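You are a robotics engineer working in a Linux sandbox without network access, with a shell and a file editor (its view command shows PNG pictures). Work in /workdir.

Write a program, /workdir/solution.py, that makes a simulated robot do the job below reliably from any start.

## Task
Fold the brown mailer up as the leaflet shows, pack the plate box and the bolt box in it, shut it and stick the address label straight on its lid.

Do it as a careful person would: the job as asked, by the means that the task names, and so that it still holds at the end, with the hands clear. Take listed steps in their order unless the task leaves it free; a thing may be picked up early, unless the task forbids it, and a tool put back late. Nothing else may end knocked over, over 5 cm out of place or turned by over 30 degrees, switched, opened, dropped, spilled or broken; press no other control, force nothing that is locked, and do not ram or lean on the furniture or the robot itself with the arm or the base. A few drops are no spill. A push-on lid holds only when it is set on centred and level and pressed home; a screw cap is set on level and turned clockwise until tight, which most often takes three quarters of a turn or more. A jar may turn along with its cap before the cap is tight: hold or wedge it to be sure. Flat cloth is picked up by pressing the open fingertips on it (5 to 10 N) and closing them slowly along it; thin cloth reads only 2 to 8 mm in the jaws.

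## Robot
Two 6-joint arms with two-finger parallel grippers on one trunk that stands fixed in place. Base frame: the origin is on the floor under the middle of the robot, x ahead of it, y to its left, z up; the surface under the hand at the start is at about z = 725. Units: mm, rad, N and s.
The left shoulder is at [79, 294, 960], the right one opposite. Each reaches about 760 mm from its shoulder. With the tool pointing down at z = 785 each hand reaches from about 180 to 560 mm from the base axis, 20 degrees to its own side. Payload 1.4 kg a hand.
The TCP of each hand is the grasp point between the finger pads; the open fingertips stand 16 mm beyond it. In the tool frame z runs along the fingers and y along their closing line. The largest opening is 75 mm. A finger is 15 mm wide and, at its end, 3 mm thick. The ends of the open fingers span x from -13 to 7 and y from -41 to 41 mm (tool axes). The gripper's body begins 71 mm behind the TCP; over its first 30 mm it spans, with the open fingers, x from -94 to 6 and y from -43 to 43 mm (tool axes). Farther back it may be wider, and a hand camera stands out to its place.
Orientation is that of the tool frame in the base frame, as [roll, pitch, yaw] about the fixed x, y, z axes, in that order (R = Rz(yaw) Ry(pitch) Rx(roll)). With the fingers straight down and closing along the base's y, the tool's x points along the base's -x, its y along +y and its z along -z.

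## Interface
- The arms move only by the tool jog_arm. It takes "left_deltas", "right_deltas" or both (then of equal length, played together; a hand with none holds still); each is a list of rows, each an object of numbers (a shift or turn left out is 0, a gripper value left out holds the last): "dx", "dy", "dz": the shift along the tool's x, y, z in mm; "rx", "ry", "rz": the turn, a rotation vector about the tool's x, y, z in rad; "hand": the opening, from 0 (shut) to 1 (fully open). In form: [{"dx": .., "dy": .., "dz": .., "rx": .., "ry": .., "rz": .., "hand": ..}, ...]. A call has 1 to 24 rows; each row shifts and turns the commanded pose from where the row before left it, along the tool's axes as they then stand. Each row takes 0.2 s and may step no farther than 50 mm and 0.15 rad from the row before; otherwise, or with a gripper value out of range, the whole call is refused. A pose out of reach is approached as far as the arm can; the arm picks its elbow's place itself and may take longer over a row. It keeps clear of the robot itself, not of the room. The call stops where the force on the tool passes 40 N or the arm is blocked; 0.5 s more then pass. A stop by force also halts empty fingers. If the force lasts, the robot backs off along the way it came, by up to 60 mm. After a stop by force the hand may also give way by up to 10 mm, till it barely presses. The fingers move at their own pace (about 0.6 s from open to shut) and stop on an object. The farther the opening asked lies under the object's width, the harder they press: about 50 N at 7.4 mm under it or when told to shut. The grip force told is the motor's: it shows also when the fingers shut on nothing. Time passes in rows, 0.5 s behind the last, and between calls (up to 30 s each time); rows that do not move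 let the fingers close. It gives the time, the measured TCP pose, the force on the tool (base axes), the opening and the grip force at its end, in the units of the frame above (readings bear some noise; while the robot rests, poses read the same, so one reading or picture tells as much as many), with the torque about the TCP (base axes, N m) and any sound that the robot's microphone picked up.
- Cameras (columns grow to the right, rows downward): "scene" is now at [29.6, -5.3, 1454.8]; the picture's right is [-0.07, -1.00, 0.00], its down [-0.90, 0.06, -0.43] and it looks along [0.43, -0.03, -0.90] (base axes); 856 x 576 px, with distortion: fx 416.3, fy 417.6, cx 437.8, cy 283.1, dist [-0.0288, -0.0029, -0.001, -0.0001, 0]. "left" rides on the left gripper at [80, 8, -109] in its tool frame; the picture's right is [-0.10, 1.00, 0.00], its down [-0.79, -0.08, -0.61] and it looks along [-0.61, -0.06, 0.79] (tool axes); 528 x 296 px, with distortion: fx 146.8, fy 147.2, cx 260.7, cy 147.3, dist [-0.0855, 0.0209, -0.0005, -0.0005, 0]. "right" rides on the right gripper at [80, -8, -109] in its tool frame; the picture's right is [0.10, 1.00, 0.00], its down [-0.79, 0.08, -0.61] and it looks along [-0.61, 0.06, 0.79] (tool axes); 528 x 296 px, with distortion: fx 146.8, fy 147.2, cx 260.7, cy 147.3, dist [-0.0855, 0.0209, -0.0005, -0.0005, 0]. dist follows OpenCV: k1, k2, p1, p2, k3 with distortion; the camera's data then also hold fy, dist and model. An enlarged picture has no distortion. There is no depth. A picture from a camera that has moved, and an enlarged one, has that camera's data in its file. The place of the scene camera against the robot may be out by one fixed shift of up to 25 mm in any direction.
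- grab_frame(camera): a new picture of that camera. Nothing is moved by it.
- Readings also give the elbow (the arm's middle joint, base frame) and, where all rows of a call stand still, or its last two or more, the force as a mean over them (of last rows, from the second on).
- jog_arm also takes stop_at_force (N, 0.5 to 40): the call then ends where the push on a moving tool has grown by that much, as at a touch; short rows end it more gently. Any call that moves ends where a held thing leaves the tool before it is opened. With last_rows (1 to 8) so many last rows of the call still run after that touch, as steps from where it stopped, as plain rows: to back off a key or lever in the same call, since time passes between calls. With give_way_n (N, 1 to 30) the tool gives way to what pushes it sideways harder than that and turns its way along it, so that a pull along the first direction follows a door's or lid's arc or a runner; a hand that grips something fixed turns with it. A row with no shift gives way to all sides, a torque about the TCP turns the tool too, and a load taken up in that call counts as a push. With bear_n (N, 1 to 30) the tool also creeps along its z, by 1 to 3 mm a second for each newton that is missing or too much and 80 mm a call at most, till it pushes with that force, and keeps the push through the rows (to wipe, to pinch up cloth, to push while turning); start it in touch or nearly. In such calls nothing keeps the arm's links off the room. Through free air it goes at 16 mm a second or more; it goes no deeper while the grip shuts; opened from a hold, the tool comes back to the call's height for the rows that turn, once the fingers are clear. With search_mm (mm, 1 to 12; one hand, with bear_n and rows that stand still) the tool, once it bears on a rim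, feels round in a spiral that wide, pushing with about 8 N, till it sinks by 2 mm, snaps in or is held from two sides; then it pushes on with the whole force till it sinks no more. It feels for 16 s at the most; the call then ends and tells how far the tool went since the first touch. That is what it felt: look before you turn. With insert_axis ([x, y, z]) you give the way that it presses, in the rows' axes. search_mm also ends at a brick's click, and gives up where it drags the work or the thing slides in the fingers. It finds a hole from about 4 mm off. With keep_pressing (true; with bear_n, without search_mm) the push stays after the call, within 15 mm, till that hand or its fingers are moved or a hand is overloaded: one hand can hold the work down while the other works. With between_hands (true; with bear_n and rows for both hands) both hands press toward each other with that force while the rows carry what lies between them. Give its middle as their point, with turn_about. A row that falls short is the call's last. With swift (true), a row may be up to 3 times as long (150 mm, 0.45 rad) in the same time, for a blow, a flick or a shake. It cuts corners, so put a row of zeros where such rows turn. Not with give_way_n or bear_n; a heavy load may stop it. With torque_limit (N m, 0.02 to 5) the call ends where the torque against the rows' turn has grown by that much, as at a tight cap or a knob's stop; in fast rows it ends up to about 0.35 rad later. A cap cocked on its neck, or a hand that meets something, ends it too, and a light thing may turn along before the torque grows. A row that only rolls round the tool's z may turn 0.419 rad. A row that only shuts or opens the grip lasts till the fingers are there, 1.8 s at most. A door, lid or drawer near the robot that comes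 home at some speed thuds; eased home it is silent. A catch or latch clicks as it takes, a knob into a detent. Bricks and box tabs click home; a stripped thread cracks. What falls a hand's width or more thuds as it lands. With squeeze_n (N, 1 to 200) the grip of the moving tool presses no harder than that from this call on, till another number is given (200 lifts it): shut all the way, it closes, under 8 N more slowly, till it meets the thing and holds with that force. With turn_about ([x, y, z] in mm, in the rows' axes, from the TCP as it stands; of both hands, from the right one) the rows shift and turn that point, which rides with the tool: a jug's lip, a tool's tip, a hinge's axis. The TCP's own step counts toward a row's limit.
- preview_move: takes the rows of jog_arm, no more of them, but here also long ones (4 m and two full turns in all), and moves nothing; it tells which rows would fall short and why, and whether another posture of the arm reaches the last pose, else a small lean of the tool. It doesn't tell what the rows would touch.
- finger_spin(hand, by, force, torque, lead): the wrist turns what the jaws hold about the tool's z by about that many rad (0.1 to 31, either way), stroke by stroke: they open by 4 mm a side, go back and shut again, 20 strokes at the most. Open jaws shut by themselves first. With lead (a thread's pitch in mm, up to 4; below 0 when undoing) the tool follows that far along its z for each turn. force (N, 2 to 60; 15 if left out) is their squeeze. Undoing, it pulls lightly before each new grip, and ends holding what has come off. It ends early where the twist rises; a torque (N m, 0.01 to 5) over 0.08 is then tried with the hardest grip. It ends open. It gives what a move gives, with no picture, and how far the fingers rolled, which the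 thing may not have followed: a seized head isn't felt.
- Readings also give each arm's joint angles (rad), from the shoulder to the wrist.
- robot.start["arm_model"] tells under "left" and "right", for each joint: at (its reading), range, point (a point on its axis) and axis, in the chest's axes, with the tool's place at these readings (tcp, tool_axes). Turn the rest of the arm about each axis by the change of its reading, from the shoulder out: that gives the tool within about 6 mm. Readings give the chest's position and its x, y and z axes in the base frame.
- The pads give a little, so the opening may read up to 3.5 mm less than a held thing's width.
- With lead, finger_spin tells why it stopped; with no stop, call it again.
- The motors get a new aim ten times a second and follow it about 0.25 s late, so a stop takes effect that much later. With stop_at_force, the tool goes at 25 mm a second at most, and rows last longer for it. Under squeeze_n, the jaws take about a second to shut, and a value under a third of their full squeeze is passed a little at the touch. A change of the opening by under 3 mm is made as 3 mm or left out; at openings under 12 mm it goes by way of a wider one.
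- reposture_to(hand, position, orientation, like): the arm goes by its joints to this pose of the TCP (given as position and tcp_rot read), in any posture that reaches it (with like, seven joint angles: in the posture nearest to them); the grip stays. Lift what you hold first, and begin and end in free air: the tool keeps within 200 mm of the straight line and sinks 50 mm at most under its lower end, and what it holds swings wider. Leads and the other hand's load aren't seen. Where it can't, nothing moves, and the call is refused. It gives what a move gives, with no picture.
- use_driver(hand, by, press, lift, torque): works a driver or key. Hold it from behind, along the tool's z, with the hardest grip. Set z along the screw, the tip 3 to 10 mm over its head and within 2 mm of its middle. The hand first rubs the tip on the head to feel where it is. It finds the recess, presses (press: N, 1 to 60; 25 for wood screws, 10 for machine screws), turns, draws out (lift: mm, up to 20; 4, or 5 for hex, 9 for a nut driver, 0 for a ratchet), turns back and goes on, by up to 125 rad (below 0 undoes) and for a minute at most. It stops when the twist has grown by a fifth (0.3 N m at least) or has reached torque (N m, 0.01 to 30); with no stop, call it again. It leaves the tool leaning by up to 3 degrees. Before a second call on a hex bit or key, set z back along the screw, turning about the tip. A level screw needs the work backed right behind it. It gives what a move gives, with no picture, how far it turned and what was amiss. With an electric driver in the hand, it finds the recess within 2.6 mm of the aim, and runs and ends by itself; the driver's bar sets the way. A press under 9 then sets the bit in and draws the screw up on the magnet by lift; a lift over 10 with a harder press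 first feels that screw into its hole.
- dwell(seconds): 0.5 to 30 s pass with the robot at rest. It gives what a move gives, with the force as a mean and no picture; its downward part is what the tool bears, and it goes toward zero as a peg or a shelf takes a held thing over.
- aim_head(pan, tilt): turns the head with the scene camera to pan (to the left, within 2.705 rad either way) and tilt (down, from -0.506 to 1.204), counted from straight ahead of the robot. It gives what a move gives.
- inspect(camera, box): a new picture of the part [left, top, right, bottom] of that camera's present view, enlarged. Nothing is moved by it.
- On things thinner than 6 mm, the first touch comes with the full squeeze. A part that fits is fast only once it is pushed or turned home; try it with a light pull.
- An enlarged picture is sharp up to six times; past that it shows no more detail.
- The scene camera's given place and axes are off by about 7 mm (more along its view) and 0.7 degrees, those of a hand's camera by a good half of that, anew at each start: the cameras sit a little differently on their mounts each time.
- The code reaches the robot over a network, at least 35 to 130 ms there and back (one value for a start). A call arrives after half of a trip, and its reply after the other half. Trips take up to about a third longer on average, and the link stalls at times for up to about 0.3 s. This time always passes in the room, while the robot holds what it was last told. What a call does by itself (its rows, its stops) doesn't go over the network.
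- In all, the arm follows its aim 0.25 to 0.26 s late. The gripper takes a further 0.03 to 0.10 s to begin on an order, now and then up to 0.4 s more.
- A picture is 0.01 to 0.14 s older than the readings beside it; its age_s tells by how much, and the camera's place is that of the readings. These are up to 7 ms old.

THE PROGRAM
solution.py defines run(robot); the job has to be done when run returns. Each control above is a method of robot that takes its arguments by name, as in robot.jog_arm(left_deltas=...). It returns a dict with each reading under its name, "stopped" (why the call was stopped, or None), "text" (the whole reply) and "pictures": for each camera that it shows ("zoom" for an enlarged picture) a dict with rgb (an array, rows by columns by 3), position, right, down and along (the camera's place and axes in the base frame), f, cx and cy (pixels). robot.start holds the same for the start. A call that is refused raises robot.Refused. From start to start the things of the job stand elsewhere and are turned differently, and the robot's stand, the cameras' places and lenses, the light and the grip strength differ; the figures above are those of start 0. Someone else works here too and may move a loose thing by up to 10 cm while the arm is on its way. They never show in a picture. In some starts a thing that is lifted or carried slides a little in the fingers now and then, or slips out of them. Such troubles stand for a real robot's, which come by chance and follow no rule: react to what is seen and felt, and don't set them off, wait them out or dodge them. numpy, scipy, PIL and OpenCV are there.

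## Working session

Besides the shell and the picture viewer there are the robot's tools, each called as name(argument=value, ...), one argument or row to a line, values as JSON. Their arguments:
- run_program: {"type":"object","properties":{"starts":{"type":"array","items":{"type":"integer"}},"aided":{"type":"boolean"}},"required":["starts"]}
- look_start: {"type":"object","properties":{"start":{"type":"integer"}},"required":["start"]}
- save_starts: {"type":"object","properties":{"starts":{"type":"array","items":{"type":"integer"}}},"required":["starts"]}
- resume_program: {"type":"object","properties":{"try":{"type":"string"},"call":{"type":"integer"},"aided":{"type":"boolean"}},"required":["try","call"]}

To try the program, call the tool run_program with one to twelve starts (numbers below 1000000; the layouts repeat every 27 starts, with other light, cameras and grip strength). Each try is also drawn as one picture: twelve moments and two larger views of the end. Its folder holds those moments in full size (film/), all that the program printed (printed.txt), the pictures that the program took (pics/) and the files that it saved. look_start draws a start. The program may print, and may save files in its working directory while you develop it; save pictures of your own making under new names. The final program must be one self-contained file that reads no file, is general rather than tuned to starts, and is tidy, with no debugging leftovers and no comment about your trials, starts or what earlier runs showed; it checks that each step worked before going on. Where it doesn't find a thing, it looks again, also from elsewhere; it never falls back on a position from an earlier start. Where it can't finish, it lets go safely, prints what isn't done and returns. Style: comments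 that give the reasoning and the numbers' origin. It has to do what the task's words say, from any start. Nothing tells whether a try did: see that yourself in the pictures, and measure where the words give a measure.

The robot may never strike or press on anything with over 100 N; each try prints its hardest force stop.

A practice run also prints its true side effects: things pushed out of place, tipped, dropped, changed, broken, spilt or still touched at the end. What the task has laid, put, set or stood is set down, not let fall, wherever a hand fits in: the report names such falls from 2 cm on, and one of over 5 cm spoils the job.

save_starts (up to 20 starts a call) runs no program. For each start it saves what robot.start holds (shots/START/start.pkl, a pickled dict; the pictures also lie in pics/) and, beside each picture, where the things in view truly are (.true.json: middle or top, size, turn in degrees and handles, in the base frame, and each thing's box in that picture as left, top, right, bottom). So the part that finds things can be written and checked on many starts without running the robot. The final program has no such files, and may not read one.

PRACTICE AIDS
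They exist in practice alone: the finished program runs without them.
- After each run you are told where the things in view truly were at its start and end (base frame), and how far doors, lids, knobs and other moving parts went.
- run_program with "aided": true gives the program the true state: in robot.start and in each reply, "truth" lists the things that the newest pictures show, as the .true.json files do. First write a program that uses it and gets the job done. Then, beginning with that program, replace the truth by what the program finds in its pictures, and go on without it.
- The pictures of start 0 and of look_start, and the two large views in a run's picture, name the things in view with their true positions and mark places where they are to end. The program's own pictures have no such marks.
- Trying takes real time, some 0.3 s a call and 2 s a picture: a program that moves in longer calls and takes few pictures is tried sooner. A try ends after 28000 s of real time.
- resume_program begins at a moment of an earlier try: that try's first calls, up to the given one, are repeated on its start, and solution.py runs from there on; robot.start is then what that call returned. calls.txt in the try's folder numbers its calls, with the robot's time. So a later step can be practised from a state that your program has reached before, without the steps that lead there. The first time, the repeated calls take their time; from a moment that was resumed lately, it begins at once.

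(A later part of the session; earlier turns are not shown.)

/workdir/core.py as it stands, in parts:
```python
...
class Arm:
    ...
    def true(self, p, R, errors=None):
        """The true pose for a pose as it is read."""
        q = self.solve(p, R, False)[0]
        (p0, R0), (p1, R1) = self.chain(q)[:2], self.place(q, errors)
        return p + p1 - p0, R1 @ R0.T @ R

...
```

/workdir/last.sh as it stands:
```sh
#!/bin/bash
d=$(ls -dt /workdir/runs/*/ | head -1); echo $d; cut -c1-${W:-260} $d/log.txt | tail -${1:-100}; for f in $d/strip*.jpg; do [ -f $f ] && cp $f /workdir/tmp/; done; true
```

```bash
cd /workdir; cat src/m_job.py src/n_fold.py | head -c 29000
```

```text
# ---------------------------------------------------------------- the job

BASE = (-100, 100, -58, 58)
STANCE = 62.0


def stack(aims):
    return np.array([a.tcp for a in aims]), np.array([a.R for a in aims])


class Job:
    def __init__(self, robot):
        self.robot, self.rig = robot, Rig(robot)
        self.table = 725.0
        self.mailer, self.angles = None, {}
        self.things = {}
        self.holding = None
        self.scene, self.scene_error = robot.start["pictures"]["scene"], (np.eye(3), np.zeros(3))

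    # ------------------------------------------------------------ looking

    def view(self, camera, points=None):
        """A new picture; with `points` an enlarged one of the part that shows them."""
        rig = self.rig
        error = self.scene_error if camera == "scene" else rig.camera_error(camera, rig.read(camera))
        balls = [rig.balls(h, rig.here(h)) for h in HANDS]
        balls = np.vstack([b[0] for b in balls]), np.concatenate([b[1] for b in balls])
        if points is None:
            picture = self.robot.grab_frame(camera=camera)["pictures"][camera]
            self.scene = picture if camera == "scene" else self.scene
        else:
            whole = View(self.scene, balls, error)
            pixels = whole.project(points)
            low, high = np.maximum(pixels.min(0) - 20, 0), np.minimum(pixels.max(0) + 20, whole.size - 1)
            picture = self.robot.inspect(camera=camera, box=[int(v) for v in (*low, *high)])["pictures"]["zoom"]
        return View(picture, balls, error)

    def find_blank(self):
        view = self.view("scene")
        frame = locate_card(view, {}, self.table)[1]
        card, share, _ = fit_card([view], Card(frame, {}), {"place": (15, 4), "camera": (3, 0.3)}, (8, 6, 4, 3, 3))
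        self.mailer = card.frame
        return share

    def look(self, place=(6, 2), cameras=("scene",), **creases):
        """Measures the mailer anew. The arguments say how far its place and creases may have changed."""
        region = self.mailer(np.vstack([card_points(self.angles), card_points({}, ["base"]) * 1.5]))
        views = [self.view(camera, region if camera == "scene" else None) for camera in cameras]
        slack = {"place": place, "camera": (0.7, 0.1), **{n: creases.get(n.replace(" ", "_"), 1.5) for n in CREASES}}
        card, share, covariance = fit_card(views, Card(self.mailer, self.angles), slack, (40, 30, 20, 12, 8, 5, 4, 4))
        self.note(f"look share {share:.2f} moved {self.mailer.local(card.frame.origin)[:2]} {card.frame.yaw - self.mailer.yaw:.1f}",
                  *[f"{n}={a:.0f}~{s:.1f}" for (n, a), s in zip(card.angles.items(), np.sqrt(np.diag(covariance))[3:]) if abs(a) > 3])
        self.mailer, self.angles = card.frame, card.angles
        self.shown(views, card)
        return share

    def shown(self, views, card):
        pass

    def viewpoints(self, hand, count):
        """Poses over the blank whose pictures show much of its outline, with the wrist as varied as can be."""
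        random, tree, outline = np.random.default_rng(1), self.obstacles(), self.mailer(card_points({}))
        options = []
        while len(options) < 150:
            R = pointing(random.uniform(-180, 180), random.uniform(0, 55), random.uniform(-180, 180))
            aim = Aim(self.mailer(random.uniform(-200, 200), random.uniform(-130, 250), random.uniform(60, 140)), R, 0)
            # The hand's camera sits 80 mm out and 109 mm back, and looks 38 degrees across the fingers.
            sight = unit(outline - aim.tcp - R @ vec(80, 0, -109)) @ R
            shown = (np.abs(sight @ vec(0.79, 0, 0.61)) < 0.85 * (sight @ vec(-0.61, 0, 0.79))) & (sight[:, 0] > -0.85)
            if shown.mean() > 0.55 and self.reach(hand, [aim]) > 0.2 and self.clearance(hand, [aim], tree)[0] > 50:
                options.append(aim)
        joints = self.rig.arms[hand].solve(*stack(options))[0]
        chosen = [int(np.argmax([a.point[2] - 200 * a.R[2, 2] for a in options]))]
        while len(chosen) < count:
            chosen.append(np.linalg.norm(joints[:, None] - joints[chosen], axis=2).min(1).argmax())
        return [options[chosen[0]]] + [options[i] for i in sorted(chosen[1:], key=lambda i: joints[i, 5])]

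    def calibrate(self):
        calibration = Calibration(self.rig, self.mailer)
        for hand in HANDS:
            for aim in self.viewpoints(hand, 8):
                self.travel(hand, aim)
                self.rig.wait(0.5)
                view = self.view(hand)
                _, share, covariance = fit_card([view], Card(self.mailer, {}), {"camera": (15, 5)}, (25, 25, 16, 12, 8, 5, 4, 3, 3))
                if share > 0.65:
                    misses = calibration.add_view(hand, view, covariance[-6:, -6:])
                    self.mailer = calibration.frame()
            # Pictures leave some doubt how far the camera is behind the fingertips; a touch settles it.
            options = [Aim(p, pointing(0, 0, 180), 0) for p in self.mailer(card_points({}, ("base", "front", "back", "lid")))
                       if abs(self.mailer.local(p)[0]) < 80 and -100 < self.mailer.local(p)[1] < 220]
            spot = max(options, key=lambda a: self.reach(hand, [a])).moved(CARD / 2 * UP)
            self.travel(hand, spot.moved(25 * UP))
            self.rig.touch(hand, spot)
            misses = calibration.add_touch(hand)
            self.mailer = calibration.frame()
            self.let_go(hand)
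            self.travel(hand, self.home(hand))
        view = self.view("scene", self.mailer(card_points({})))
        share = fit_card([view], Card(self.mailer, {}), {"camera": (15, 1)}, (40, 30, 16, 12, 8, 5, 4, 3, 3))[1]
        self.scene_error = view.error()
        self.note(f"calibrated {calibration.found * 10} misses {misses * 10} scene {share:.2f} {view.eye - view.told[0]}")

    # ------------------------------------------------------------ getting about

    def obstacles(self, card=True):
        clouds = list(self.things.values()) + ([self.mailer(card_points(self.angles))] if card else [])
        return cKDTree(np.vstack(clouds))

    def clearance(self, hand, aims, tree, other=None):
        """For each aim the arm's least distance from things, table, robot and other arm."""
        opening = self.rig.opening(hand) if aims[-1].opening is None else aims[-1].opening
        centres, radii = balls = arm_balls(self.rig.arms[hand], *stack(aims), opening)
        free = np.minimum(tree.query(centres)[0] - 3, centres[..., 2] - self.table) - radii
        return np.minimum(free.min(-1), gap(balls, other or self.rig.balls(OTHER[hand])) - 15)

    def reach(self, hand, aims):
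        return self.rig.margin(hand, *stack(aims)).min()

    def room(self, hand, aims, names):
        """How much room (mm) aims in the mailer's frame leave to things and to the named panels.
        The distance from the arm's limits counts too, with 100 mm for a radian."""
        arm, aims = self.rig.arms[hand], [a.placed(self.mailer) for a in aims]
        tree = cKDTree(np.vstack([self.mailer(card_points(self.angles, names)), *self.things.values()]))
        commands = map(np.array, zip(*[arm.command(a) for a in aims]))
        balls = [arm_balls(arm, a.tcp, a.R, a.opening) for a in aims]
        free = min((tree.query(centres)[0] - radii).min() for centres, radii in balls)
        return min(free, 100 * self.reach(hand, aims), 100 * self.rig.margin(hand, *commands).min())

    def home(self, hand, height=230):
        s = -SIDE[hand]
        return Aim(vec(300, s * 400, self.table + height), pointing(0, 10, 180), self.rig.aims[hand].opening)

    def travel(self, hand, goal):
        """Takes a hand that is clear of everything to `goal`, round whatever is in the way."""
        rig, tree = self.rig, self.obstacles()
        start = rig.aims[hand]
        start = Aim(start.point, start.R, goal.opening, at=start.at)
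        need = min(20, self.clearance(hand, [start, goal], tree).min() - 1)
        random, best = np.random.default_rng(0), None
        for attempt in range(120):
            vias = []
            if attempt in (1, 2):
                vias = [start.moved(50 * attempt * UP), goal.moved(50 * attempt * UP)]
            elif attempt > 2:
                vias = [a.moved(random.uniform(0, 100) * UP - random.uniform(0, 80) * a.R[:, 2]) for a in (start, goal)]
                if attempt % 2:
                    vias.insert(1, self.home(hand).moved(random.normal(0, 50, 3), goal.opening))
            stops = [start] + vias + [goal]
            if vias and self.reach(hand, vias) < min(0.03, self.reach(hand, [start, goal]) - 0.01):
                continue
            path = [a for one, two in zip(stops, stops[1:]) for a in rig.glide(hand, one, two)]
            if self.reach(hand, path) < min(0, self.reach(hand, [start, goal])):
                continue
            free = self.clearance(hand, path, tree).min()
            if best is None or free > best[0]:
                best = free, path
            if free >= need:
                break
        self.note(f"travel {hand} attempt {attempt} free {best[0]:.0f} need {need:.0f}")
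        rig.go({hand: best[1]}, step=45, swing=0.145)

    def note(self, *text):
        pass

    # ------------------------------------------------------------ holding the card down

    def holder(self, hand, panel, cost, work=(), shapes=(), frames=()):
        """The best way for `hand` to stand with both fingertips on the rectangle `panel` (mailer frame). It
        keeps clear of the other hand's aims `work` and of the card as it is and in all `shapes`, and stays
        within reach if the mailer goes to `frames`. `cost` rates a spot in mm."""
        rig, (x0, x1, y0, y1) = self.rig, panel
        options = []
        for tilt in (0, 12, 24, 36):
            for azimuth in range(0, 360, 30):
                for camera in (azimuth, azimuth + 180) if tilt else (azimuth,):
                    R = pointing(azimuth, tilt, camera)
                    dx, dy = np.abs(R[:2, 1]) * STANCE / 2 + 8
                    if x1 - x0 > 2 * dx and y1 - y0 > 2 * dy:
                        options += [Aim((x, y, CARD), R, STANCE) for x in np.arange(x0 + dx, x1 - dx, 18)
                                    for y in np.linspace(y0 + dy, y1 - dy, 5)]
        price = np.array([0.1 * cost(*a.point[:2]) + 0.35 * np.degrees(np.arccos(-a.R[2, 2])) for a in options])
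        tcp, R = stack(options)
        margin = np.min([rig.margin(hand, f(tcp), f.R @ R) for f in (self.mailer, *frames)], 0)
        other, work = rig.arms[OTHER[hand]], [a.placed(self.mailer) for a in work] + [rig.aims[OTHER[hand]]]
        poses = [pose for a in work for pose in ((a.tcp, a.R), other.true(*other.command(a)))]
        balls = arm_balls(other, *map(np.array, zip(*poses)), max(a.opening or 0 for a in work))
        worker = cKDTree(balls[0].reshape(-1, 3)), np.tile(balls[1], len(poses))
        cards = np.vstack([card_points(shape) for shape in (self.angles, *shapes)])
        tree = cKDTree(np.vstack([self.mailer(cards[cards[:, 2] > 10]), *self.things.values()]))
        best = -1e9, None
        for i in sorted(np.flatnonzero(margin > 0.15), key=lambda i: price[i]):
            if 20 - price[i] < best[0]:
                break
            aim = options[i].placed(self.mailer)
            centres, radii = rig.balls(hand, aim, STANCE)
            pressed = rig.arms[hand].command(aim.moved(0, force=-26 * UP))
            if rig.margin(hand, *pressed) < 0.08:
                continue
            distance, nearest = worker[0].query([centres, arm_balls(rig.arms[hand], *pressed, STANCE)[0]], 12)
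            apart = (distance - worker[1][nearest]).min((0, 2)) - 15
            free = (np.minimum(apart, tree.query(centres)[0]) - radii).min()
            score = min(free, 20) + 5 * min(free - 7, 0) - price[i]
            if score > best[0]:
                best = score, options[i], free
        self.note(f"holder {hand} free {best[2]:.0f} at {best[1].point} z {best[1].R[:, 2] * 10} x {best[1].R[:, 0] * 10}")
        return best[1]

    def hold(self, hand, stand, force=26):
        aim = stand.placed(self.mailer)
        self.travel(hand, aim.moved(25 * UP))
        self.rig.press(hand, aim, force)
        self.holding = hand

    def let_go(self, hand, rise=30):
        aim, self.holding = self.rig.aims[hand], None
        self.rig.go({hand: [aim.moved(0), aim.moved(rise * UP)]}, step=15)

    def slide(self, hand, goal, panel=BASE, force=13):
        """Drags the mailer to the frame `goal` by two fingertips."""
        shift, spin = goal.origin - self.mailer.origin, wrap(goal.yaw - self.mailer.yaw)
        frames = [Frame(self.mailer.origin + shift * t, self.mailer.yaw + spin * t) for t in np.linspace(0, 1, 7)]
        stand = self.holder(hand, panel, lambda x, y: np.hypot(x, y - 30), frames=frames)
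        self.hold(hand, stand, force)
        # The card's friction on the table, about 0.35, bends the wrist back unless it is fed forward.
        aims = [stand.placed(frame) for frame in frames]
        self.rig.go({hand: [b.moved(0, force=force * (0.45 * unit(b.point - a.point + 1e-3 * UP) - UP))
                            for a, b in zip(aims, aims[1:])]}, step=10, swing=0.06)
        self.rig.go({hand: aims[-1].moved(0, force=-force * UP)})
        self.mailer = goal
        self.let_go(hand)

    # ------------------------------------------------------------ folding

    def play(self, hand, aims, **options):
        """Plays aims given in the mailer's frame. A hand that holds the card down leans against their push."""
        paths = {hand: [a.placed(self.mailer) for a in aims]}
        if self.holding == OTHER[hand]:
            stand = self.rig.aims[self.holding]
            paths[self.holding] = [stand.moved(0, force=stand.force * UP - (0 if a.force is None else 0.7 * a.force * (1 - UP)))
                                   for a in paths[hand]]
        self.rig.go(paths, **options)

    def pry(self, hand, hinge, length, side, rolls, lean=35):
        """Raises a flat flap: one fingertip stands just inside its crease, the other squeezes its cut
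        edge, and the hand rolls about the first. The first hold on the edge is only as deep as the card is
        thick; once the flap stays up a little, the finger takes it again from lower down."""
        rig, R, wide = self.rig, hinge.astride(90 - 2.3, side, lean), min(length + 14, OPEN)
        inner = lambda opening: fingertip(R, -hinge.flat, opening)
        stand = Aim(hinge.at(0, -9, -CARD / 2), R, wide, at=inner(wide))
        self.travel(hand, stand.moved(25 * UP).placed(self.mailer))
        self.play(hand, [stand.moved(6 * UP)], step=8)
        miss = (stand.point - self.mailer.local(rig.tip(hand, stand.at))) * (1 - UP)
        both = Aim(stand.tcp + R @ inner(0) + miss, R, wide, at=inner(0))
        self.play(hand, [both.moved(3 * UP), both, both.moved(0, force=-10 * UP)], step=8)
        push, axis = -23 * UP, self.mailer.R @ np.cross(hinge.flat, hinge.raised)
        for _ in range(2):
            rig.go({hand: rig.here(hand, inner(0.6 * wide)).moved(0, force=push)}, step=8)
        rig.go({hand: [rig.aims[hand].moved(0, 0, push)] * 3}, squeeze_n=14)
        pivot = rig.here(hand, inner(rig.opening(hand)))

        def rolled(angle, opening, width, share=1.0):
            # The squeeze draws the inner fingertip towards the crease, where it would catch: pull against that.
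            force = share * push - 4 * min(angle / 25, 1) * self.mailer.R @ hinge.flat
            return Aim(pivot.point, turn(axis * np.radians(angle)) @ pivot.R, opening, force, inner(width))
        for k, roll in enumerate(rolls):
            if k:
                rig.go({hand: [rolled(1, 0, length + 8)] * 3}, squeeze_n=14)
            width = rig.opening(hand)
            rig.go({hand: [rolled(a, 0, width) for a in np.linspace(k, roll, 8)]}, swing=0.06)
            self.trace("rolled", hand)
            rig.go({hand: [rolled(roll, wide, wide)] * 3}, squeeze_n=200)
            rig.go({hand: [rolled(a, wide, wide, 1 if k + 1 < len(rolls) else 0.4) for a in np.linspace(roll, 1, 4)]}, swing=0.1)
        last = rig.aims[hand]
        rig.go({hand: [last.moved(0), last.moved(45 * UP)]}, step=12)
        self.trace("off", hand)

    def track(self, hand, aims, stride=2, **options):
        """Plays pushes a few at a time, each time making up for how far the soft arm has fallen short.
        That is done along the push only: friction ties the finger to the card in the other ways."""
        bias = 0.0
        for k in range(0, len(aims), stride):
            part = aims[k:k + stride]
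            self.play(hand, [a.moved(bias * unit(a.force), force=a.force) for a in part], **options)
            miss = part[-1].point - self.mailer.local(self.rig.tip(hand, part[-1].at))
            bias = np.clip(bias + 0.7 * miss @ unit(part[-1].force) * (not self.dry), -20, 20)
            self.trace(f"miss {miss} bias {bias:.0f}", hand)

    def start_side(self, hand):
        self.pry(hand, crease(f"{hand} inner", {}), 61, vec(0, 1, 0), (26, 44), 28)
        self.angles.update({f"{hand} top": 10, f"{hand} inner": 10})

    def fold_front(self, hand, over=166):
        s = SIDE[hand]
        side, start, hinge = vec(-s, 0, 0), crease("front", {}, x=s * 45), crease("front", {}, x=s * 70)

        def finger(point, attack, force=None):
            R = hinge.astride(attack, side, 38)
            return Aim(point, R, 40, force, fingertip(R, hinge.flat, 40))
        prying = [Aim(start.at(0, -8), R, OPEN, at=fingertip(R, -start.flat)) for R in (start.astride(88 + a, side, 35) for a in (0, 15, 30, 46))]
        entry = [finger(hinge.at(0, r, -z), 60) for r, z in ((76, 50), (76, 36), (72, 8), (52, 8))]
        arc = [finger(hinge.at(a, np.interp(a, (20, 60), (52, 45)), np.interp(a, (20, 60), (12, 2.5))), np.interp(a, (50, 130), (60, 90)),
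                      np.interp(a, (25, 50, 135, 160), (2, 6, 6, 18)) * hinge.normal(a)) for a in np.linspace(32, over, 18)]
        self.hold(OTHER[hand], self.holder(OTHER[hand], (-100, 100, 0, 58), lambda x, y: abs(x + s * 30) + 2 * y, prying + entry + arc[::2], [{"front": a} for a in (90, 120, over)]))
        self.pry(hand, start, 62, side, (26, 44))
        self.play(hand, entry, step=10)
        self.track(hand, arc[:14], step=10)
        self.play(hand, arc[14:], step=8)
        self.rig.wait(8)
        self.trace("over", hand)
        self.play(hand, [a.moved(0) for a in arc[:5:-1]] + [arc[6].moved(vec(0, -10, 50))], step=15)
        self.angles.update({"front": 95, "left front ear": -40, "right front ear": -40})
        self.let_go(OTHER[hand])

    def fold_back(self, hand, over=138):
        s = SIDE[hand]
        self.pry(hand, crease(f"{hand} wing", {}, y=198), 54.5, vec(0, 1, 0), (26, 44))
        self.angles[f"{hand} wing"] = 20

        def grip(angle, force=0.0, opening=0, radius=22, under=None):
            lean, bend = np.interp(angle, (0, 20, 85, 125), (14, 10, -22, -27)), np.interp(angle, (70, 142), (24, -10))
            wall, wing = crease("back", {}), crease(f"{hand} wing", {"back": angle}, y=192)
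            R = wing.astride(bend, wall.along(angle), lean)
            point = wing.at(bend, radius, 2) if under is None else wing.at(0, radius, -under)
            return Aim(point, R, opening, force * wall.normal(angle), fingertip(R, -wing.normal(bend), opening))
        entry = [grip(0, 0, 50, 76, 30), grip(0, 0, 50, 68, 4), grip(0, 0, 50, 24, 4)]
        arc = lambda a, b, c: [grip(t, np.interp(t, (a, b), (0.3, 2.6))) for t in np.linspace(a, c, int((c - a) / 8) + 1)]
        first, second = arc(3, 20, 84), arc(46, 84, over)
        self.travel(hand, entry[0].placed(self.mailer))
        self.hold(OTHER[hand], self.holder(OTHER[hand], BASE, lambda x, y: abs(x) - 2 * y, first[::2], [{**self.angles, "back": a} for a in (70, 86)]))
        self.play(hand, entry, step=10)
        self.trace("entered", hand)
        self.play(hand, [grip(0, 0, w, 24, 5) for w in (40, 30, 20, 10, 7)], step=10)
        self.play(hand, [grip(0, 0, 0, 24, 6)] * 3, squeeze_n=12)
        self.trace("pinched", hand)
        self.track(hand, first, step=12)
        self.play(hand, [grip(a) for a in (74, 64, 54, 44)], step=20)
        self.let_go(OTHER[hand], 70)
        self.angles["back"] = 44
        flap = (110, 168, -58, 58) if s < 0 else (-168, -110, -58, 58)
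        stand = self.holder(OTHER[hand], flap, lambda x, y: abs(x), second[::2], [{**self.angles, "back": a} for a in (90, 110, 125, over)])
        self.hold(OTHER[hand], stand)
        self.trace("swapped", hand)
        self.track(hand, second, step=12)
        self.play(hand, [grip(over).moved(0, force=-3.5 * UP)])
        self.angles["back"] = over
        self.let_go(OTHER[hand])
        self.trace("alone", hand)
        wall, R = crease("back", {}, x=-s * 50), pointing(0, 0, 90 - 90 * -s)
        press = lambda angle, force: Aim(wall.at(angle, 50, CARD / 2), R, 0, -force * UP).placed(self.mailer)
        self.travel(OTHER[hand], press(over - 6, 0).moved(30 * UP))
        for angle, force in ((over - 3, 3), (over, 8), (144, 14), (148, 19), (153, 22), (158, 22)):
            self.rig.go({OTHER[hand]: press(angle, force), hand: grip(min(angle, 148)).placed(self.mailer)}, step=8)
            self.trace(f"press {angle}", OTHER[hand])
        self.rig.wait(8)
        self.rig.go({OTHER[hand]: [press(150, 5), press(over, 0), press(over - 6, 0).moved(30 * UP)],
                     hand: [grip(a).moved(0, force=-3 * UP).placed(self.mailer) for a in (146, over)]}, step=10)
        self.trace("pressed", hand)
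        self.hold(OTHER[hand], stand)
        self.play(hand, [grip(a) for a in np.linspace(over, 92, 7)], step=20)
        self.play(hand, [grip(92).moved(0, 30)] * 2, squeeze_n=200)
        self.trace("open", hand)
        last = grip(92)
        self.play(hand, [last.moved(-60 * last.R[:, 2], 30)], step=15)
        self.angles.update({"back": 92, "left back ear": -35, "right back ear": -35})
        self.let_go(OTHER[hand])

    def pusher(self, hand, stations):
        """Aims for a shut fingertip at each station (point, push, the card's shape there; mailer frame).
        Of all chains of attitudes, it takes the one that keeps best clear of card, things and joint limits."""
        rig, R = self.rig, self.mailer.R @ ATTITUDES
        other, links, total = rig.balls(OTHER[hand]), [], None
        for k, (point, push, shape) in enumerate(stations):
            tree = cKDTree(np.vstack([self.mailer(card_points(shape)), *self.things.values()]))
            # Neither edge of the triangular finger may pass through the card.
            edges = np.vstack([R @ edge for edge in (vec(0, 0, -1), unit(vec(-1, 0, -1)))])
            crossed = Card(self.mailer, shape).cast(self.mailer(point), edges).min(1).reshape(2, -1).min(0) < 100
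            cost = np.where(crossed, np.inf, 0.0)
            # The first station must also be open to a hand that comes in along its fingers.
            for back in (0,) if k else (0, 25, 55):
                tcp = self.mailer(point) - np.einsum("nij,nj->ni", R, leading(ATTITUDES, push)) - back * R[..., 2]
                margin = rig.margin(hand, tcp, R)
                cost += np.where(margin > 0.08, (40 * np.maximum(0.35 - margin, 0)) ** 2, np.inf)
                good = np.isfinite(cost)
                centres, radii = balls = arm_balls(rig.arms[hand], tcp[good], R[good], 0)
                free = np.minimum(tree.query(centres, distance_upper_bound=70)[0], centres[..., 2] - self.table) - radii
                # The farther a part is from the fingertip, the less sure its place.
                need = np.minimum(0.35 * (np.linalg.norm(centres - self.mailer(point), axis=-1) - 10), 25)
                cost[good] += (np.maximum(need - free, 0) ** 2 * 8 / (np.maximum(need, 0) + 3)).max(1) + np.maximum(45 - gap(balls, other), 0) ** 2
            if k:
                ways = total + SWING_COST
                links.append(ways.argmin(1))
                cost += ways.min(1)
            total = cost
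        chain = [total.argmin()]
        for link in links[::-1]:
            chain.insert(0, link[chain[0]])
        self.note(f"pusher cost {total.min():.0f}", *[f"{np.degrees(np.arctan2(*R[1::-1, 2])):.0f}/{np.degrees(np.arccos(-R[2, 2])):.0f}/{np.degrees(np.arctan2(*R[1::-1, 0])):.0f}" for R in ATTITUDES[chain]])
        return [Aim(point, R, 0, push, leading(R, push)) for (point, push, _), R in zip(stations, ATTITUDES[chain])]

    def push_flap(self, hand, name, over, rest, spot, force, seconds=5):
        """Pushes the standing flap `name` to the angle `over` by a finger on `spot` (panel, x, y), keeps it
        there till the crease has set, and backs out. It should spring back to `rest`."""
        def station(angle, behind, force):
            shape = {**self.angles, name: angle}
            point, normal = outside(shape, *spot, behind)
            return point, force * normal, shape
        start = self.angles.get(name, 0)
        angles = np.linspace(start + 5, over, int((over - start) / 14) + 2)
        first, *arc = self.pusher(hand, [station(start, 18, 1e-3)] + [station(a, 0, force) for a in angles])
        clear = first.moved(-55 * first.R[:, 2])
        self.travel(hand, clear.placed(self.mailer))
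        self.play(hand, [first], step=15)
        self.track(hand, arc, 3, step=12)
        self.rig.wait(seconds)
        self.play(hand, [a.moved(0) for a in arc[::-1]] + [first, clear], step=25)
        self.angles[name] = rest
        self.trace("done", hand)

    def hold_flap(self, hand):
        flap = (110, 168, -58, 58) if SIDE[hand] > 0 else (-168, -110, -58, 58)
        self.hold(hand, self.holder(hand, flap, lambda x, y: abs(x)), 20)

    def fold_ear(self, hand, wall):
        name = f"{hand} {wall} ear"
        self.push_flap(hand, name, 158, 90, (name, SIDE[hand] * 149, 86 if wall == "back" else -86), 1.0)

    def right_wall(self, hand, wall):
        spot = (f"{hand} wing", SIDE[hand] * 128, 195) if wall == "back" else ("front", SIDE[hand] * 70, -108)
        self.push_flap(hand, wall, 96, 79, spot, 1.0 if wall == "back" else 3.0, 1)

    def roll_side(self, hand):
        rig, side, root = self.rig, vec(0, 1, 0), crease(f"{hand} outer", {}, y=29)

        def shape(up, over):
            top = np.interp(over, (0, 40, 125, 180), (0, 10, 10, 60))
            return {**self.angles, f"{hand} outer": up, f"{hand} top": top, f"{hand} inner": over - top}

        def finger(point, attack, opening, force=None, lean=30):
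            R = root.astride(attack, side, lean)
            return Aim(point, R, opening, force, fingertip(R, root.normal(attack), opening))

        def on_wall(up, over, radius, behind=1.0):
            return outside(shape(up, over), f"{hand} inner", SIDE[hand] * (177.4 + radius), 29, behind)

        def pushing(up, over, attack, force, opening, radius=50, behind=1.0, lean=30):
            point, normal = on_wall(up, over, radius, behind)
            return finger(point, attack, opening, force * normal, lean)

        def closing(over):
            """The outer fingertip on the outer wall, with the inner one where it bends the inner wall to `over`."""
            attack, point = np.interp(over, (90, 135, 160), (66, 84, 90)), on_wall(88, over, np.interp(over, (85, 140), (51, 43)))[0]
            opening = ((root.at(88, 42, CARD / 2) - point) @ root.flat) / sin(attack) - 1
            inner = finger(point, attack, opening, lean=48)
            at = fingertip(inner.R, root.flat, opening)
            return Aim(inner.tcp + inner.R @ at, inner.R, opening, np.interp(over, (110, 170), (-4, 0)) * UP, at)
        entry = [finger(root.at(0, r, -z), 48, 0) for r, z in ((150, 40), (141, 6), (120, 6))]
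        lift = [pushing(up, np.interp(up, (0, 25), (24, 40)), 50, 1.8, np.interp(up, (35, 75), (0, OPEN)), 51, np.interp(up, (0, 35), (12, 1)))
                for up in np.linspace(4, 84, 12)]
        bend = [pushing(87, over, attack, 3, OPEN, lean=lean) for over, attack, lean in ((46, 52, 33), (58, 57, 38), (70, 62, 43), (82, 66, 48))]
        close = [closing(over) for over in (88, 100, 110, 120, 130, 142, 155, 168)]
        self.travel(hand, entry[0].placed(self.mailer))
        self.hold(OTHER[hand], self.holder(OTHER[hand], BASE, lambda x, y: abs(x + 30 * SIDE[hand]) + abs(y), (lift + bend + close)[::2], [shape(90, 90)]), 22)
        self.play(hand, entry, step=10)
        self.track(hand, lift, 4, step=12)
        self.track(hand, bend, step=10)
        for shift in (0, 3, -3, 6, -6):
            bias = np.zeros(3)
            for aim in close[:5]:
                for _ in range(3):
                    self.play(hand, [aim.moved(bias + shift * root.flat, force=aim.force)], step=6)
                    at = fingertip(aim.R, root.flat, rig.opening(hand))
                    miss = aim.point + shift * root.flat - self.mailer.local(rig.tip(hand, at))
                    bias = np.clip(bia
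```

```bash
cd /workdir; cat src/m_job.py src/n_fold.py | tail -c +29001; cat devlayer.py
```

```text
s + 0.8 * miss * (1, 0, 0.6) * (not self.dry), (-15, 0, -5), (15, 0, 8))
                    self.trace(f"miss {miss} bias {bias}", hand)
                    if abs(miss[0]) < 1.6 and miss[2] > -4:
                        break
                if miss[2] < -8:
                    break
            else:
                break
        self.play(hand, [a.moved(bias * (1, 0, 0) + shift * root.flat, force=a.force) for a in close[5:]], step=6)
        self.trace("closing", hand)
        R, palm = close[-1].R, vec(6, 0, -71)
        shut = Aim(root.at(90, 17, -3.2), R, 0, at=close[-1].at * (1, 0, 1))
        self.play(hand, [shut.moved(0, 13, -8 * UP)] * 2)
        self.trace(f"shut palm {self.mailer.local(self.rig.tip(hand, palm))}", hand)
        for force in (16, 22, 26, 28, 30):
            here = self.rig.tip(hand, palm)
            self.rig.go({hand: [Aim(here, self.mailer.R @ R, 13, -force * UP, palm)]}, step=6)
            self.trace(f"press palm {self.mailer.local(self.rig.tip(hand, palm))}", hand)
        self.rig.go({hand: [self.rig.aims[hand].moved(0, 0, -30 * UP)] * 4}, squeeze_n=30)
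        self.trace("squeezed", hand)
        self.rig.go({hand: [self.rig.aims[hand].moved(0, 30, -20 * UP)] * 2}, squeeze_n=200)
        self.trace("open", hand)
        self.play(hand, [shut.moved(0, 30), shut.moved(90 * UP, 30)], step=15)
        self.angles.update({f"{hand} {part}": 90 for part in ("outer", "top", "inner")})
        self.let_go(OTHER[hand], 80)

    def trace(self, tag, hand):
        pass

# ================= development layer =================
import os, sys, json, pickle
sys.path.insert(0, '/workdir')
import dev
from dev import log
np.set_printoptions(precision=0, suppress=True, linewidth=200)
Job.dry = 'DRY' in os.environ
TRUTH = {}
SHORT = {'front wall': 'front', 'back wall': 'back', 'outer wall': 'outer', 'wall top': 'top', 'inner wall': 'inner', 'lid wing': 'wing', 'tuck flap': 'tuck'}
def pname(n):
    n = n.replace('brown mailer ', '')
    for a, b in SHORT.items(): n = n.replace(a, b)
    return n
def sname(n): return pname(n).replace('left ', 'L').replace('right ', 'R').replace('front ear', 'fe').replace('back ear', 'be')
class Counted:
    def __init__(s, robot): s._r = robot; s.n = 0; s.start = robot.start; s.Refused = robot.Refused; s.take(robot.start)
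    def take(s, r):
        for t in r.get('truth') or []: TRUTH[t['name']] = t
        if r.get('truth'): LAST[0] = r['truth']
    def __getattr__(s, k):
        f = getattr(s._r, k)
        def g(*a, **kw):
            r = f(*a, **kw); s.n += 1; s.take(r); return r
        return g
VERB = [0]
_jog = Rig.jog
def jog(s, **kw):
    _jog(s, **kw); r = s.reading
    extra = [l for l in r['text'].split('\n') if l and not l.startswith(('left_', 'right_', 'chest', 'time', 'head', 'left joints', 'right joints'))]
    if extra: log(f"{r['time_s']:.0f}s", *[e[:200] for e in extra])
Rig.jog = jog
_go = Rig.go
def go(s, paths, **kw):
    ln = sys._getframe(1); ln = ln.f_back if ln.f_code.co_name in ('play', 'touch', 'press') else ln
    where = f"{ln.f_code.co_name}:{ln.f_lineno}"
    if Job.dry:
        for h, path in paths.items():
            path = path if isinstance(path, list) else [path]
            m = s.margin(h, *stack(path)).min()
            cm = [s.arms[h].command(a) for a in path]
            mc = s.margin(h, np.array([c[0] for c in cm]), np.array([c[1] for c in cm])).min()
            g = min(gap(arm_balls(s.arms[h], *c, a.opening or 0), arm_balls(s.arms[OTHER[h]], *s.commanded[OTHER[h]], s.opening(OTHER[h]))) for a, c in zip(path, cm)) if h == list(paths)[0] else 99
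            if min(m, mc) < 0.08 or g < 15: log('WARN', where, h, f'margin {m:.2f} cmd {mc:.2f} gap {g:.0f}')
    if Job.dry and JOB.mailer is not None and ln.f_code.co_name != 'travel':
        for h, path in paths.items():
            if h == JOB.holding: continue
            path = path if isinstance(path, list) else [path]
            for a in path:
                c, r = s.balls(h, a, a.opening if a.opening is not None else s.opening(h)); far = np.linalg.norm(c - a.point, axis=1) > 50
                for n, cloud in JOB.things.items():
                    d = (cKDTree(cloud).query(c)[0] - r).min()
                    if d < 10: log('NEAR', where, h, n, f'{d:.0f}', JOB.mailer.local(a.point))
                for n in PANELS:
                    d = (cKDTree(JOB.mailer(card_points(JOB.angles, [n]))).query(c[far])[0] - r[far]).min()
                    if d < 6: log('NEAR', where, h, n, f'{d:.0f}', JOB.mailer.local(a.point))
    _go(s, paths, **kw)
    if VERB[0]:
        log(f"{s.reading['time_s']:.0f}s {where}", *[f"{h[0]} e{JOB.mailer.R.T @ (s.tip(h, s.aims[h].at) - s.aims[h].point)} F{JOB.mailer.R.T @ s.force(h)} w{s.opening(h):.0f}" for h in paths])
Rig.go = go
def note(s, *t): log('  ', *t)
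Job.note = note
STRIP = []
def addstrip(rgb, tag):
    im = cv2.resize(np.ascontiguousarray(rgb[:, :, ::-1]), (480, 323), interpolation=cv2.INTER_AREA)
    im = (255 * (im / 255.) ** 0.7).astype('uint8'); cv2.putText(im, f'{len(STRIP)} {tag}', (5, 22), 0, 0.7, (0, 255, 255), 2); STRIP.append(im)
    k = (len(STRIP) - 1) // 12 * 12; L = STRIP[k:]; L = L + [im * 0] * (-len(L) % 4)
    cv2.imwrite(f'strip{k // 12}.jpg', np.vstack([np.hstack(L[i:i + 4]) for i in range(0, len(L), 4)]))
def snap(s, tag='', at=(0, 0, 50), half=120, cam='scene', box=None):
    if s.dry: return
    if cam == 'scene':
        if not hasattr(s, '_scene'): s._scene = s.robot.grab_frame(camera='scene')['pictures']['scene']
        u, v = dev.project(s._scene, s.mailer(*at))[0]; hv = half * 576 / 856
        u = np.clip(u, half, 856 - half); v = np.clip(v, hv, 575 - hv); box = [u - half, v - hv, u + half, v + hv]
    r = s.robot.inspect(camera=cam, box=[int(b) for b in box]) if box is not None else s.robot.grab_frame(camera=cam)
    addstrip(r['pictures']['zoom' if box is not None else cam]['rgb'], tag); tr = r.get('truth') or []
    log(f"SNAP {len(STRIP) - 1} {s.rig.reading['time_s']:.0f}s {tag}:", *sorted(f"{sname(t['name'])}={t['now']:.0f}" for t in tr if 'now' in t and abs(t['now']) > 1.5),
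        *[f"| {t['centre']} yaw {t['yaw']:.0f} tilt {t['tilt']}" for t in tr if t['name'] == 'brown mailer'])
Job.snap = snap
def block(centre, yaw, size):
    g = np.meshgrid(*[np.linspace(-a / 2, a / 2, int(a / 12) + 2) for a in size])
    return Frame(centre, yaw)(np.stack(g, -1).reshape(-1, 3))
def true_look(s, fresh=True):
    if s.dry and s.mailer is not None: return
    if fresh and not s.dry: s.robot.grab_frame(camera='scene')
    t = TRUTH['brown mailer']; s.mailer = Frame([*t['centre'][:2], 725.], t['yaw'])
    for k in ('plate box', 'bolt box'):
        if k in TRUTH: t = TRUTH[k]; s.things[k] = block(t['centre'], t['yaw'], t['size'])
    if 'address label' in TRUTH and 'feeder' not in s.things:
        t = TRUTH['address label']; f = Frame([*t['centre'][:2], 762], t['yaw'])
        s.things['feeder'] = np.vstack([block(f(0, 46, 0), f.yaw, (120, 118, 75)), block(f(0, 0, 38), f.yaw, (90, 75, 1))])
    for n, t in TRUTH.items():
        if 'now' in t: s.angles[pname(n)] = t['now']
def shift(job, hand, spot, goal, n=8):
    a = job.mailer
    job.slide(hand, spot, [Frame(a.origin + (goal.origin - a.origin) * t, a.yaw + wrap(goal.yaw - a.yaw) * t) for t in np.linspace(0, 1, n)[1:]])
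def begin(robot, state=None):
    global JOB
    robot = Counted(robot); robot.start = dict(robot.start)
    if 'arm_model' not in robot.start: robot.start['arm_model'] = pickle.load(open('/workdir/shots/0/start.pkl', 'rb'))['arm_model']
    if 'scene' not in robot.start.get('pictures', {}) or 'left' not in robot.start['pictures']: robot.start['pictures'] = pickle.load(open('/workdir/shots/0/start.pkl', 'rb'))['pictures']
    JOB = job = Job(robot); job.base_calls = 0; job.gauge = None
    if state:
        d = pickle.load(open(state, 'rb'))
        job.rig.commanded = d['cmd']; job.rig.aims = {h: Aim(*a) for h, a in d['aims'].items()}; job.mailer = Frame(*d['mailer']); job.angles = d['angles']; job.things = d['things']; job.base_calls = d['n']; job.holding = d.get('holding')
        for h, e in d.get('errors', {}).items(): job.rig.arms[h].errors = e
        job.scene_error = d.get('scene_error', job.scene_error); job.scene = d.get('scene', job.scene); job.rig.mounts = d.get('mounts', job.rig.mounts); job.gauge = d.get('gauge')
        for k, v in d['truth'].items(): TRUTH.setdefault(k, v)
        if Job.dry: robot._r.set(d['cmd'], d['open'])
    return job
def mark(job, name):
    n = job.base_calls + job.robot.n
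    pickle.dump(dict(cmd=job.rig.commanded, aims={h: (a.point, a.R, a.opening, a.force, a.at) for h, a in job.rig.aims.items()}, mailer=(job.mailer.origin, job.mailer.yaw),
                     angles=job.angles, things=job.things, n=n, holding=job.holding, errors={h: job.rig.arms[h].errors for h in HANDS}, scene_error=job.scene_error, scene=job.scene, mounts=job.rig.mounts, gauge=job.gauge, truth=TRUTH, open={h: job.rig.opening(h) for h in HANDS}), open(f'{name}.pkl', 'wb'))
    log(f'MARK {name} call {job.robot.n} (+{job.base_calls})')
def overlay(job, view, card, tag=''):
    im = np.ascontiguousarray(view.rgb.astype('uint8')); k = 960 / im.shape[1]; im = cv2.resize(im, None, fx=k, fy=k, interpolation=cv2.INTER_CUBIC)
    keep, points, pixels, normals, on = card.rim(view)
    for p, o in zip(pixels, on): cv2.circle(im, tuple(np.round(((p + .5) * k - .5) * 8).astype(int)), 12, (0, 0, 255) if o else (255, 0, 0), -1, cv2.LINE_AA, 3)
    addstrip(im, tag)
def shown(job, views, card):
    if SHOW[0]:
        for v in views: overlay(job, v, card, 'look')
    log('      true', *sorted(f"{sname(t['name'])}={t['now']:.0f}" for t in LAST[0] if 'now' in t and abs(t['now']) > 1.5), *[f"| err {job.mailer.origin[:2] - t['centre'][:2]} {wrap(job.mailer.yaw - t['yaw']):.1f} at {t['centre']}" for t in LAST[0] if t['name'] == 'brown mailer'])
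SHOW = [1]; LAST = [[]]
Job.shown = shown
_look = Job.look
Job.look = lambda s, *a, **k: 1.0 if s.dry else _look(s, *a, **k)
def true_things(job):
    m, a = job.mailer, dict(job.angles); job.mailer = None; true_look(job, False)
    if m is not None: job.mailer, job.angles = m, a
def tr(job, tag, hand='left', cam=True):
    r = job.rig.reading
    tag = f"{tag} w{r[hand + '_gripper_width']:.0f} F{job.mailer.R.T @ job.rig.force(hand)}"
    if cam: job.snap(tag, cam=hand, box=[170, 90, 360, 218])
    else: job.snap(tag)

TRACE = [1]
Job.trace = lambda job, tag, hand: tr(job, tag, hand, TRACE[0] == 2) if TRACE[0] else None
if Job.dry:
    _pose = Rig.pose
    Rig.pose = lambda s, h: (s.aims[h].tcp, s.aims[h].R) if hasattr(s, 'aims') else _pose(s, h)
def home(job):
    for h in HANDS: job.travel(h, job.home(h))
def guarded(f):
    def run(robot):
        if Job.dry: return f(robot)
        try: f(robot)
        except Exception as e:
            import traceback
            log('CRASH', repr(e)[:200], *[f'{t.name}:{t.lineno}' for t in traceback.extract_tb(e.__traceback__)][1:])
            try: JOB.snap('crash')
            except Exception: pass
    return run
```

```bash
cd /workdir; python3 - <<'E'
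import json,glob
f=sorted(glob.glob('shots/10/pics/*scene*.true.json'))[0]
d=json.load(open(f))
d=d if isinstance(d,list) else d.get('things',d)
for t in d: print(json.dumps(t)[:420])
E
ls runs/076_start10 runs/076_start10/pics | head -40; W=250 ./last.sh | tail -22
```

```text
{"name": "brown mailer", "centre": [394.0, 21.0, 726.0], "size": [216.0, 123.0, 3.0], "yaw": -90.0, "tilt": 0, "foot_top_z": [725.0, 728.0], "box": [376, 321, 482, 378]}
{"name": "plate box", "centre": [336.0, 366.0, 735.0], "size": [125.0, 46.0, 20.0], "yaw": -179.0, "tilt": 0, "foot_top_z": [725.0, 745.0], "box": [239, 338, 281, 399]}
{"name": "brown mailer inside", "top": [398.0, 21.0, 728.0], "size": [172.0, 96.0], "yaw": -90.0}
{"name": "bolt box", "centre": [536.0, 351.0, 734.0], "size": [95.0, 50.0, 19.0], "yaw": 176.0, "tilt": 0, "foot_top_z": [725.0, 744.0], "box": [275, 270, 309, 307]}
{"name": "address label", "centre": [570.0, -256.0, 800.0], "size": [90.0, 75.0, 0.0], "yaw": -124.0, "tilt": 0, "foot_top_z": [800.0, 801.0], "box": [536, 270, 570, 286]}
{"name": "brown mailer left inner wall", "centre": [394.0, 230.0, 726.0], "handles": [[394.0, 253.0, 726.0]], "moves": "turns", "axis": [1.0, 0.0, 0.0], "pivot": [394.0, 199.0, 726.0], "now": 0.0, "shut_open": [90.0, 0.0], "box": [313, 322, 352, 372]}
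{"name": "brown mailer left wall top", "centre": [394.0, 196.0, 726.0], "moves": "turns", "axis": [1.0, 0.0, 0.0], "pivot": [394.0, 192.0, 726.0], "now": 0.0, "shut_open": [90.0, 0.0], "box": [342, 322, 354, 372]}
{"name": "brown mailer left outer wall", "centre": [394.0, 161.0, 726.0], "moves": "turns", "axis": [1.0, 0.0, 0.0], "pivot": [394.0, 129.0, 726.0], "now": 0.0, "shut_open": [90.0, 0.0], "box": [344, 320, 383, 375]}
{"name": "brown mailer right front ear", "centre": [302.0, -111.0, 726.0], "handles": [[306.0, -133.0, 726.0]], "moves": "turns", "axis": [-1.0, 0.0, 0.0], "pivot": [300.0, -84.0, 726.0], "now": -0.0, "shut_open": [90.0, 0.0], "box": [480, 379, 502, 407]}
{"name": "brown mailer front wall", "centre": [301.0, 21.0, 726.0], "moves": "turns", "axis": [0.0, 1.0, 0.0], "pivot": [332.0, 21.0, 726.0], "now": 0.0, "shut_open": [90.0, 0.0], "box": [373, 374, 482, 409]}
{"name": "brown mailer left front ear", "centre": [302.0, 153.0, 726.0], "handles": [[306.0, 175.0, 726.0]], "moves": "turns", "axis": [1.0, 0.0, 0.0], "pivot": [300.0, 126.0, 726.0], "now": -0.0, "shut_open": [90.0, 0.0], "box": [345, 375, 377, 405]}
{"name": "brown mailer left back ear", "centre": [486.0, 153.0, 726.0], "handles": [[482.0, 175.0, 726.0]], "moves": "turns", "axis": [1.0, 0.0, 0.0], "pivot": [488.0, 126.0, 726.0], "now": 0.0, "shut_open": [90.0, 0.0], "box": [359, 298, 387, 321]}
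{"name": "brown mailer right outer wall", "centre": [394.0, -119.0, 726.0], "moves": "turns", "axis": [-1.0, 0.0, 0.0], "pivot": [394.0, -87.0, 726.0], "now": 0.0, "shut_open": [90.0, 0.0], "box": [480, 335, 513, 379]}
{"name": "brown mailer right wall top", "centre": [393.0, -154.0, 726.0], "moves": "turns", "axis": [-1.0, 0.0, 0.0], "pivot": [393.0, -150.0, 726.0], "now": 0.0, "shut_open": [90.0, 0.0], "box": [511, 358, 516, 378]}
{"name": "brown mailer right inner wall", "centre": [393.0, -188.0, 726.0], "handles": [[393.0, -212.0, 726.0]], "moves": "turns", "axis": [-1.0, 0.0, 0.0], "pivot": [393.0, -157.0, 726.0], "now": 0.0, "shut_open": [90.0, 0.0], "box": [514, 327, 546, 378]}
{"name": "brown mailer right back ear", "centre": [485.0, -112.0, 726.0], "handles": [[481.0, -134.0, 726.0]], "moves": "turns", "axis": [-1.0, 0.0, 0.0], "pivot": [487.0, -84.0, 726.0], "now": 0.0, "shut_open": [90.0, 0.0]}
runs/076_start10:
calls.txt
film
film.png
log.txt
pics
printed.txt
ready.pkl
solution.py
strip0.jpg

runs/076_start10/pics:
422_right.json
422_right.png
423_zoom.json
423_zoom.png
429_right.json
429_right.png
430_zoom.json
430_zoom.png
432_right.json
432_right.png
433_zoom.json
433_zoom.png
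435_right.json
435_right.png
436_zoom.json
436_zoom.png
438_right.json
438_right.png
439_zoom.json
439_zoom.png
441_scene.json
441_scene.png
442_zoom.json
442_zoom.png
/workdir/runs/076_start10/
   travel right attempt 0 free -7 need -8
SNAP 0 724s start: Lfe=90 Linner=106 Louter=90 Ltop=70 Lwing=7 Rbe=96 Rfe=90 Rwing=30 back=84 front=87 | [389.0, 14.0, 726.0] yaw -98 tilt 0
   palm [-103.  -47.   63.] tip [-103.   20.    8.] F [-0.  0. 31.] 12.9
SNAP 1 733s ready: Lfe=90 Linner=112 Louter=90 Ltop=68 Lwing=7 Rbe=96 Rfe=89 Rwing=30 back=84 front=87 | [389.0, 13.0, 727.0] yaw -98 tilt 0
   palm [-105.  -46.   64.] tip [-105.   22.   10.] F [-2. -2. 26.] 8.5
MARK ready call 11 (+317)
SNAP 2 735s jab 36: Lfe=90 Linner=112 Louter=90 Ltop=68 Lwing=7 Rbe=96 Rfe=89 Rwing=30 back=84 front=87 | [389.0, 13.0, 726.0] yaw -98 tilt 0
   palm [-102.  -43.   69.] tip [-102.   26.   16.] F [-3. -1. 20.] 8.5
SNAP 3 737s jab 44: Lfe=90 Linner=111 Louter=90 Ltop=69 Lwing=7 Rbe=96 Rfe=89 Rwing=30 back=84 front=87 | [389.0, 13.0, 726.0] yaw -98 tilt 0
   palm [-103.  -43.   68.] tip [-103.   26.   15.] F [-1. -3. 24.] 8.5
739s stops so far: 1, the hardest at 43 N stopped in row 6 (left hand): the force on the tool passed its limit at 43 N (the readings are from after the stop); the commanded pose is now the measured one
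SNAP 4 739s blocked: Lfe=90 Linner=111 Louter=90 Ltop=69 Lwing=7 Rbe=96 Rfe=89 Rwing=30 back=84 front=87 | [389.0, 12.0, 728.0] yaw -98 tilt 1
   palm [-104.  -41.   71.] tip [-104.   30.   20.] F [-1. -5. 15.] 8.5
740s left hand out of reach, approached as far as the arm can: row 4 (row 4: the arm would meet the other arm; short by 3.0 mm and 0.017 rad) stops so far: 1, the hardest at 43 N
CRASH Blocked('a pose is out of reach') run:1461 go:1336 go:438
SNAP 5 740s crash: Lfe=90 Linner=111 Louter=90 Ltop=69 Lwing=7 Rbe=96 Rfe=89 Rwing=30 back=84 front=87 | [390.0, 12.0, 726.0] yaw -98 tilt 0
```

```bash
cd /workdir; for n in 072 073 074 075; do echo == $n; grep -v travel runs/${n}_start10/log.txt | grep -E 'SNAP|stop|click' | tail -12 | cut -c1-170 | sed 's/Lfe=[0-9]* //; s/Lwing.*front=[0-9]*//'; done; cat runs/076_start10/printed.txt | tail -5
```

```text
== 072
702s stopped in row 4 (left hand): the held thing left the tool; the commanded pose is now the measured one
SNAP 12 706s closing w16 F[-1. -4.  5.]: Lbe=90 Linner=126 Louter=90 Ltop=42  | [388.0, 13.0, 726.0] yaw -98 tilt 0
708s stopped in row 3 (left hand): the held thing left the tool; the commanded pose is now the measured one
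SNAP 13 709s shut palm [-105.  -39.   74.] w13 F[1. 2. 5.]: Lbe=90 Linner=123 Louter=90 Ltop=51  | [389.0, 14.0, 726.0] yaw -
SNAP 14 711s press palm [-104.  -40.   72.] w13 F[ 1.  1. 15.]: Lbe=90 Linner=121 Louter=90 Ltop=54  | [389.0, 14.0, 726.0] y
SNAP 15 713s press palm [-105.  -44.   68.] w13 F[ 2.  1. 20.]: Lbe=90 Linner=108 Louter=90 Ltop=68  | [389.0, 14.0, 726.0] y
SNAP 16 715s press palm [-103.  -46.   65.] w13 F[ 0.  1. 23.]: Lbe=90 Linner=106 Louter=90 Ltop=70  | [389.0, 14.0, 726.0] y
SNAP 17 716s press palm [-103.  -47.   63.] w13 F[ 1.  2. 26.]: Lbe=90 Linner=106 Louter=90 Ltop=70  | [389.0, 14.0, 726.0] y
SNAP 18 717s press palm [-103.  -48.   63.] w13 F[-1.  1. 28.]: Lbe=90 Linner=106 Louter=90 Ltop=70  | [389.0, 14.0, 726.0] y
SNAP 19 719s squeezed w9 F[-0.  1. 27.]: Lbe=90 Linner=110 Louter=90 Ltop=70  | [389.0, 14.0, 726.0] yaw -98 tilt 0
SNAP 20 720s open w30 F[ 2. -3. 23.]: Lbe=90 Linner=109 Louter=90 Ltop=70  | [389.0, 14.0, 726.0] yaw -98 tilt 0
SNAP 21 736s end w30 F[ 1.  0. -0.]: Lbe=89 Linner=72 Louter=52 Ltop=40 Lwing=7 Rfe=90 Rinner=21 Rwing=30 | [389.0, 13.0, 726.0] yaw -98 tilt 0
== 073
SNAP 0 724s start: Lbe=90 Linner=106 Louter=90 Ltop=70  | [389.0, 14.0, 726.0] yaw -98 tilt 0
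726s stops so far: 1 stopped in row 2 (left hand): the arm was blocked (hand on something outside); the commanded pose is now the measured one
CRASH Blocked('stopped in row 2 (left hand): the arm was blocked (hand on something outside); the commanded pose is now the measured one') run:1454 go:1336 go:438
SNAP 1 726s crash: Lbe=90 Linner=108 Louter=90 Ltop=67  | [389.0, 14.0, 727.0] yaw -98 tilt 0
== 074
SNAP 0 724s start: Linner=106 Louter=90 Ltop=70  | [389.0, 14.0, 726.0] yaw -98 tilt 0
SNAP 1 728s squeeze 5 24: Linner=107 Louter=90 Ltop=69  | [389.0, 14.0, 726.0] yaw -98 tilt 0
SNAP 2 730s squeeze 5 28: Linner=108 Louter=90 Ltop=69  | [389.0, 14.0, 726.0] yaw -98 tilt 0
SNAP 3 732s squeeze 9 28: Linner=108 Louter=90 Ltop=69  | [389.0, 14.0, 726.0] yaw -98 tilt 0
SNAP 4 734s squeeze 14 28: Linner=109 Louter=90 Ltop=69  | [389.0, 14.0, 726.0] yaw -98 tilt 0
SNAP 5 736s squeeze 5 28: Linner=109 Louter=90 Ltop=69  | [389.0, 14.0, 726.0] yaw -98 tilt 0
739s stops so far: 1 stopped in row 6 (left hand): the arm was blocked (hand on something outside); the commanded pose is now the measured one
CRASH Blocked('stopped in row 6 (left hand): the arm was blocked (hand on something outside); the commanded pose is now the measured one') run:1455 go:1336 go:438
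SNAP 6 739s crash: Linner=105 Louter=89 Ltop=63  | [389.0, 12.0, 726.0] yaw -99 tilt 0
== 075
SNAP 0 724s start: Linner=106 Louter=90 Ltop=70  | [389.0, 14.0, 726.0] yaw -98 tilt 0
SNAP 1 726s squeeze 200 12: Linner=106 Louter=90 Ltop=70  | [389.0, 14.0, 726.0] yaw -98 tilt 0
SNAP 2 728s squeeze 8 6: Linner=110 Louter=90 Ltop=69  | [389.0, 13.0, 726.0] yaw -98 tilt 0
SNAP 3 730s squeeze 5 6: Linner=112 Louter=90 Ltop=68  | [389.0, 13.0, 726.0] yaw -98 tilt 0
SNAP 4 732s squeeze 5 16: Linner=112 Louter=90 Ltop=68  | [389.0, 13.0, 726.0] yaw -98 tilt 0
SNAP 5 734s squeeze 5 22: Linner=112 Louter=90 Ltop=68  | [389.0, 13.0, 727.0] yaw -98 tilt 0
SNAP 6 735s squeeze 5 26: Linner=112 Louter=90 Ltop=68  | [389.0, 13.0, 727.0] yaw -98 tilt 0
SNAP 7 737s squeeze 5 29: Linner=112 Louter=90 Ltop=68  | [389.0, 13.0, 727.0] yaw -98 tilt 0
SNAP 8 739s squeeze 2 29: Linner=112 Louter=90 Ltop=68  | [389.0, 13.0, 727.0] yaw -98 tilt 0
```

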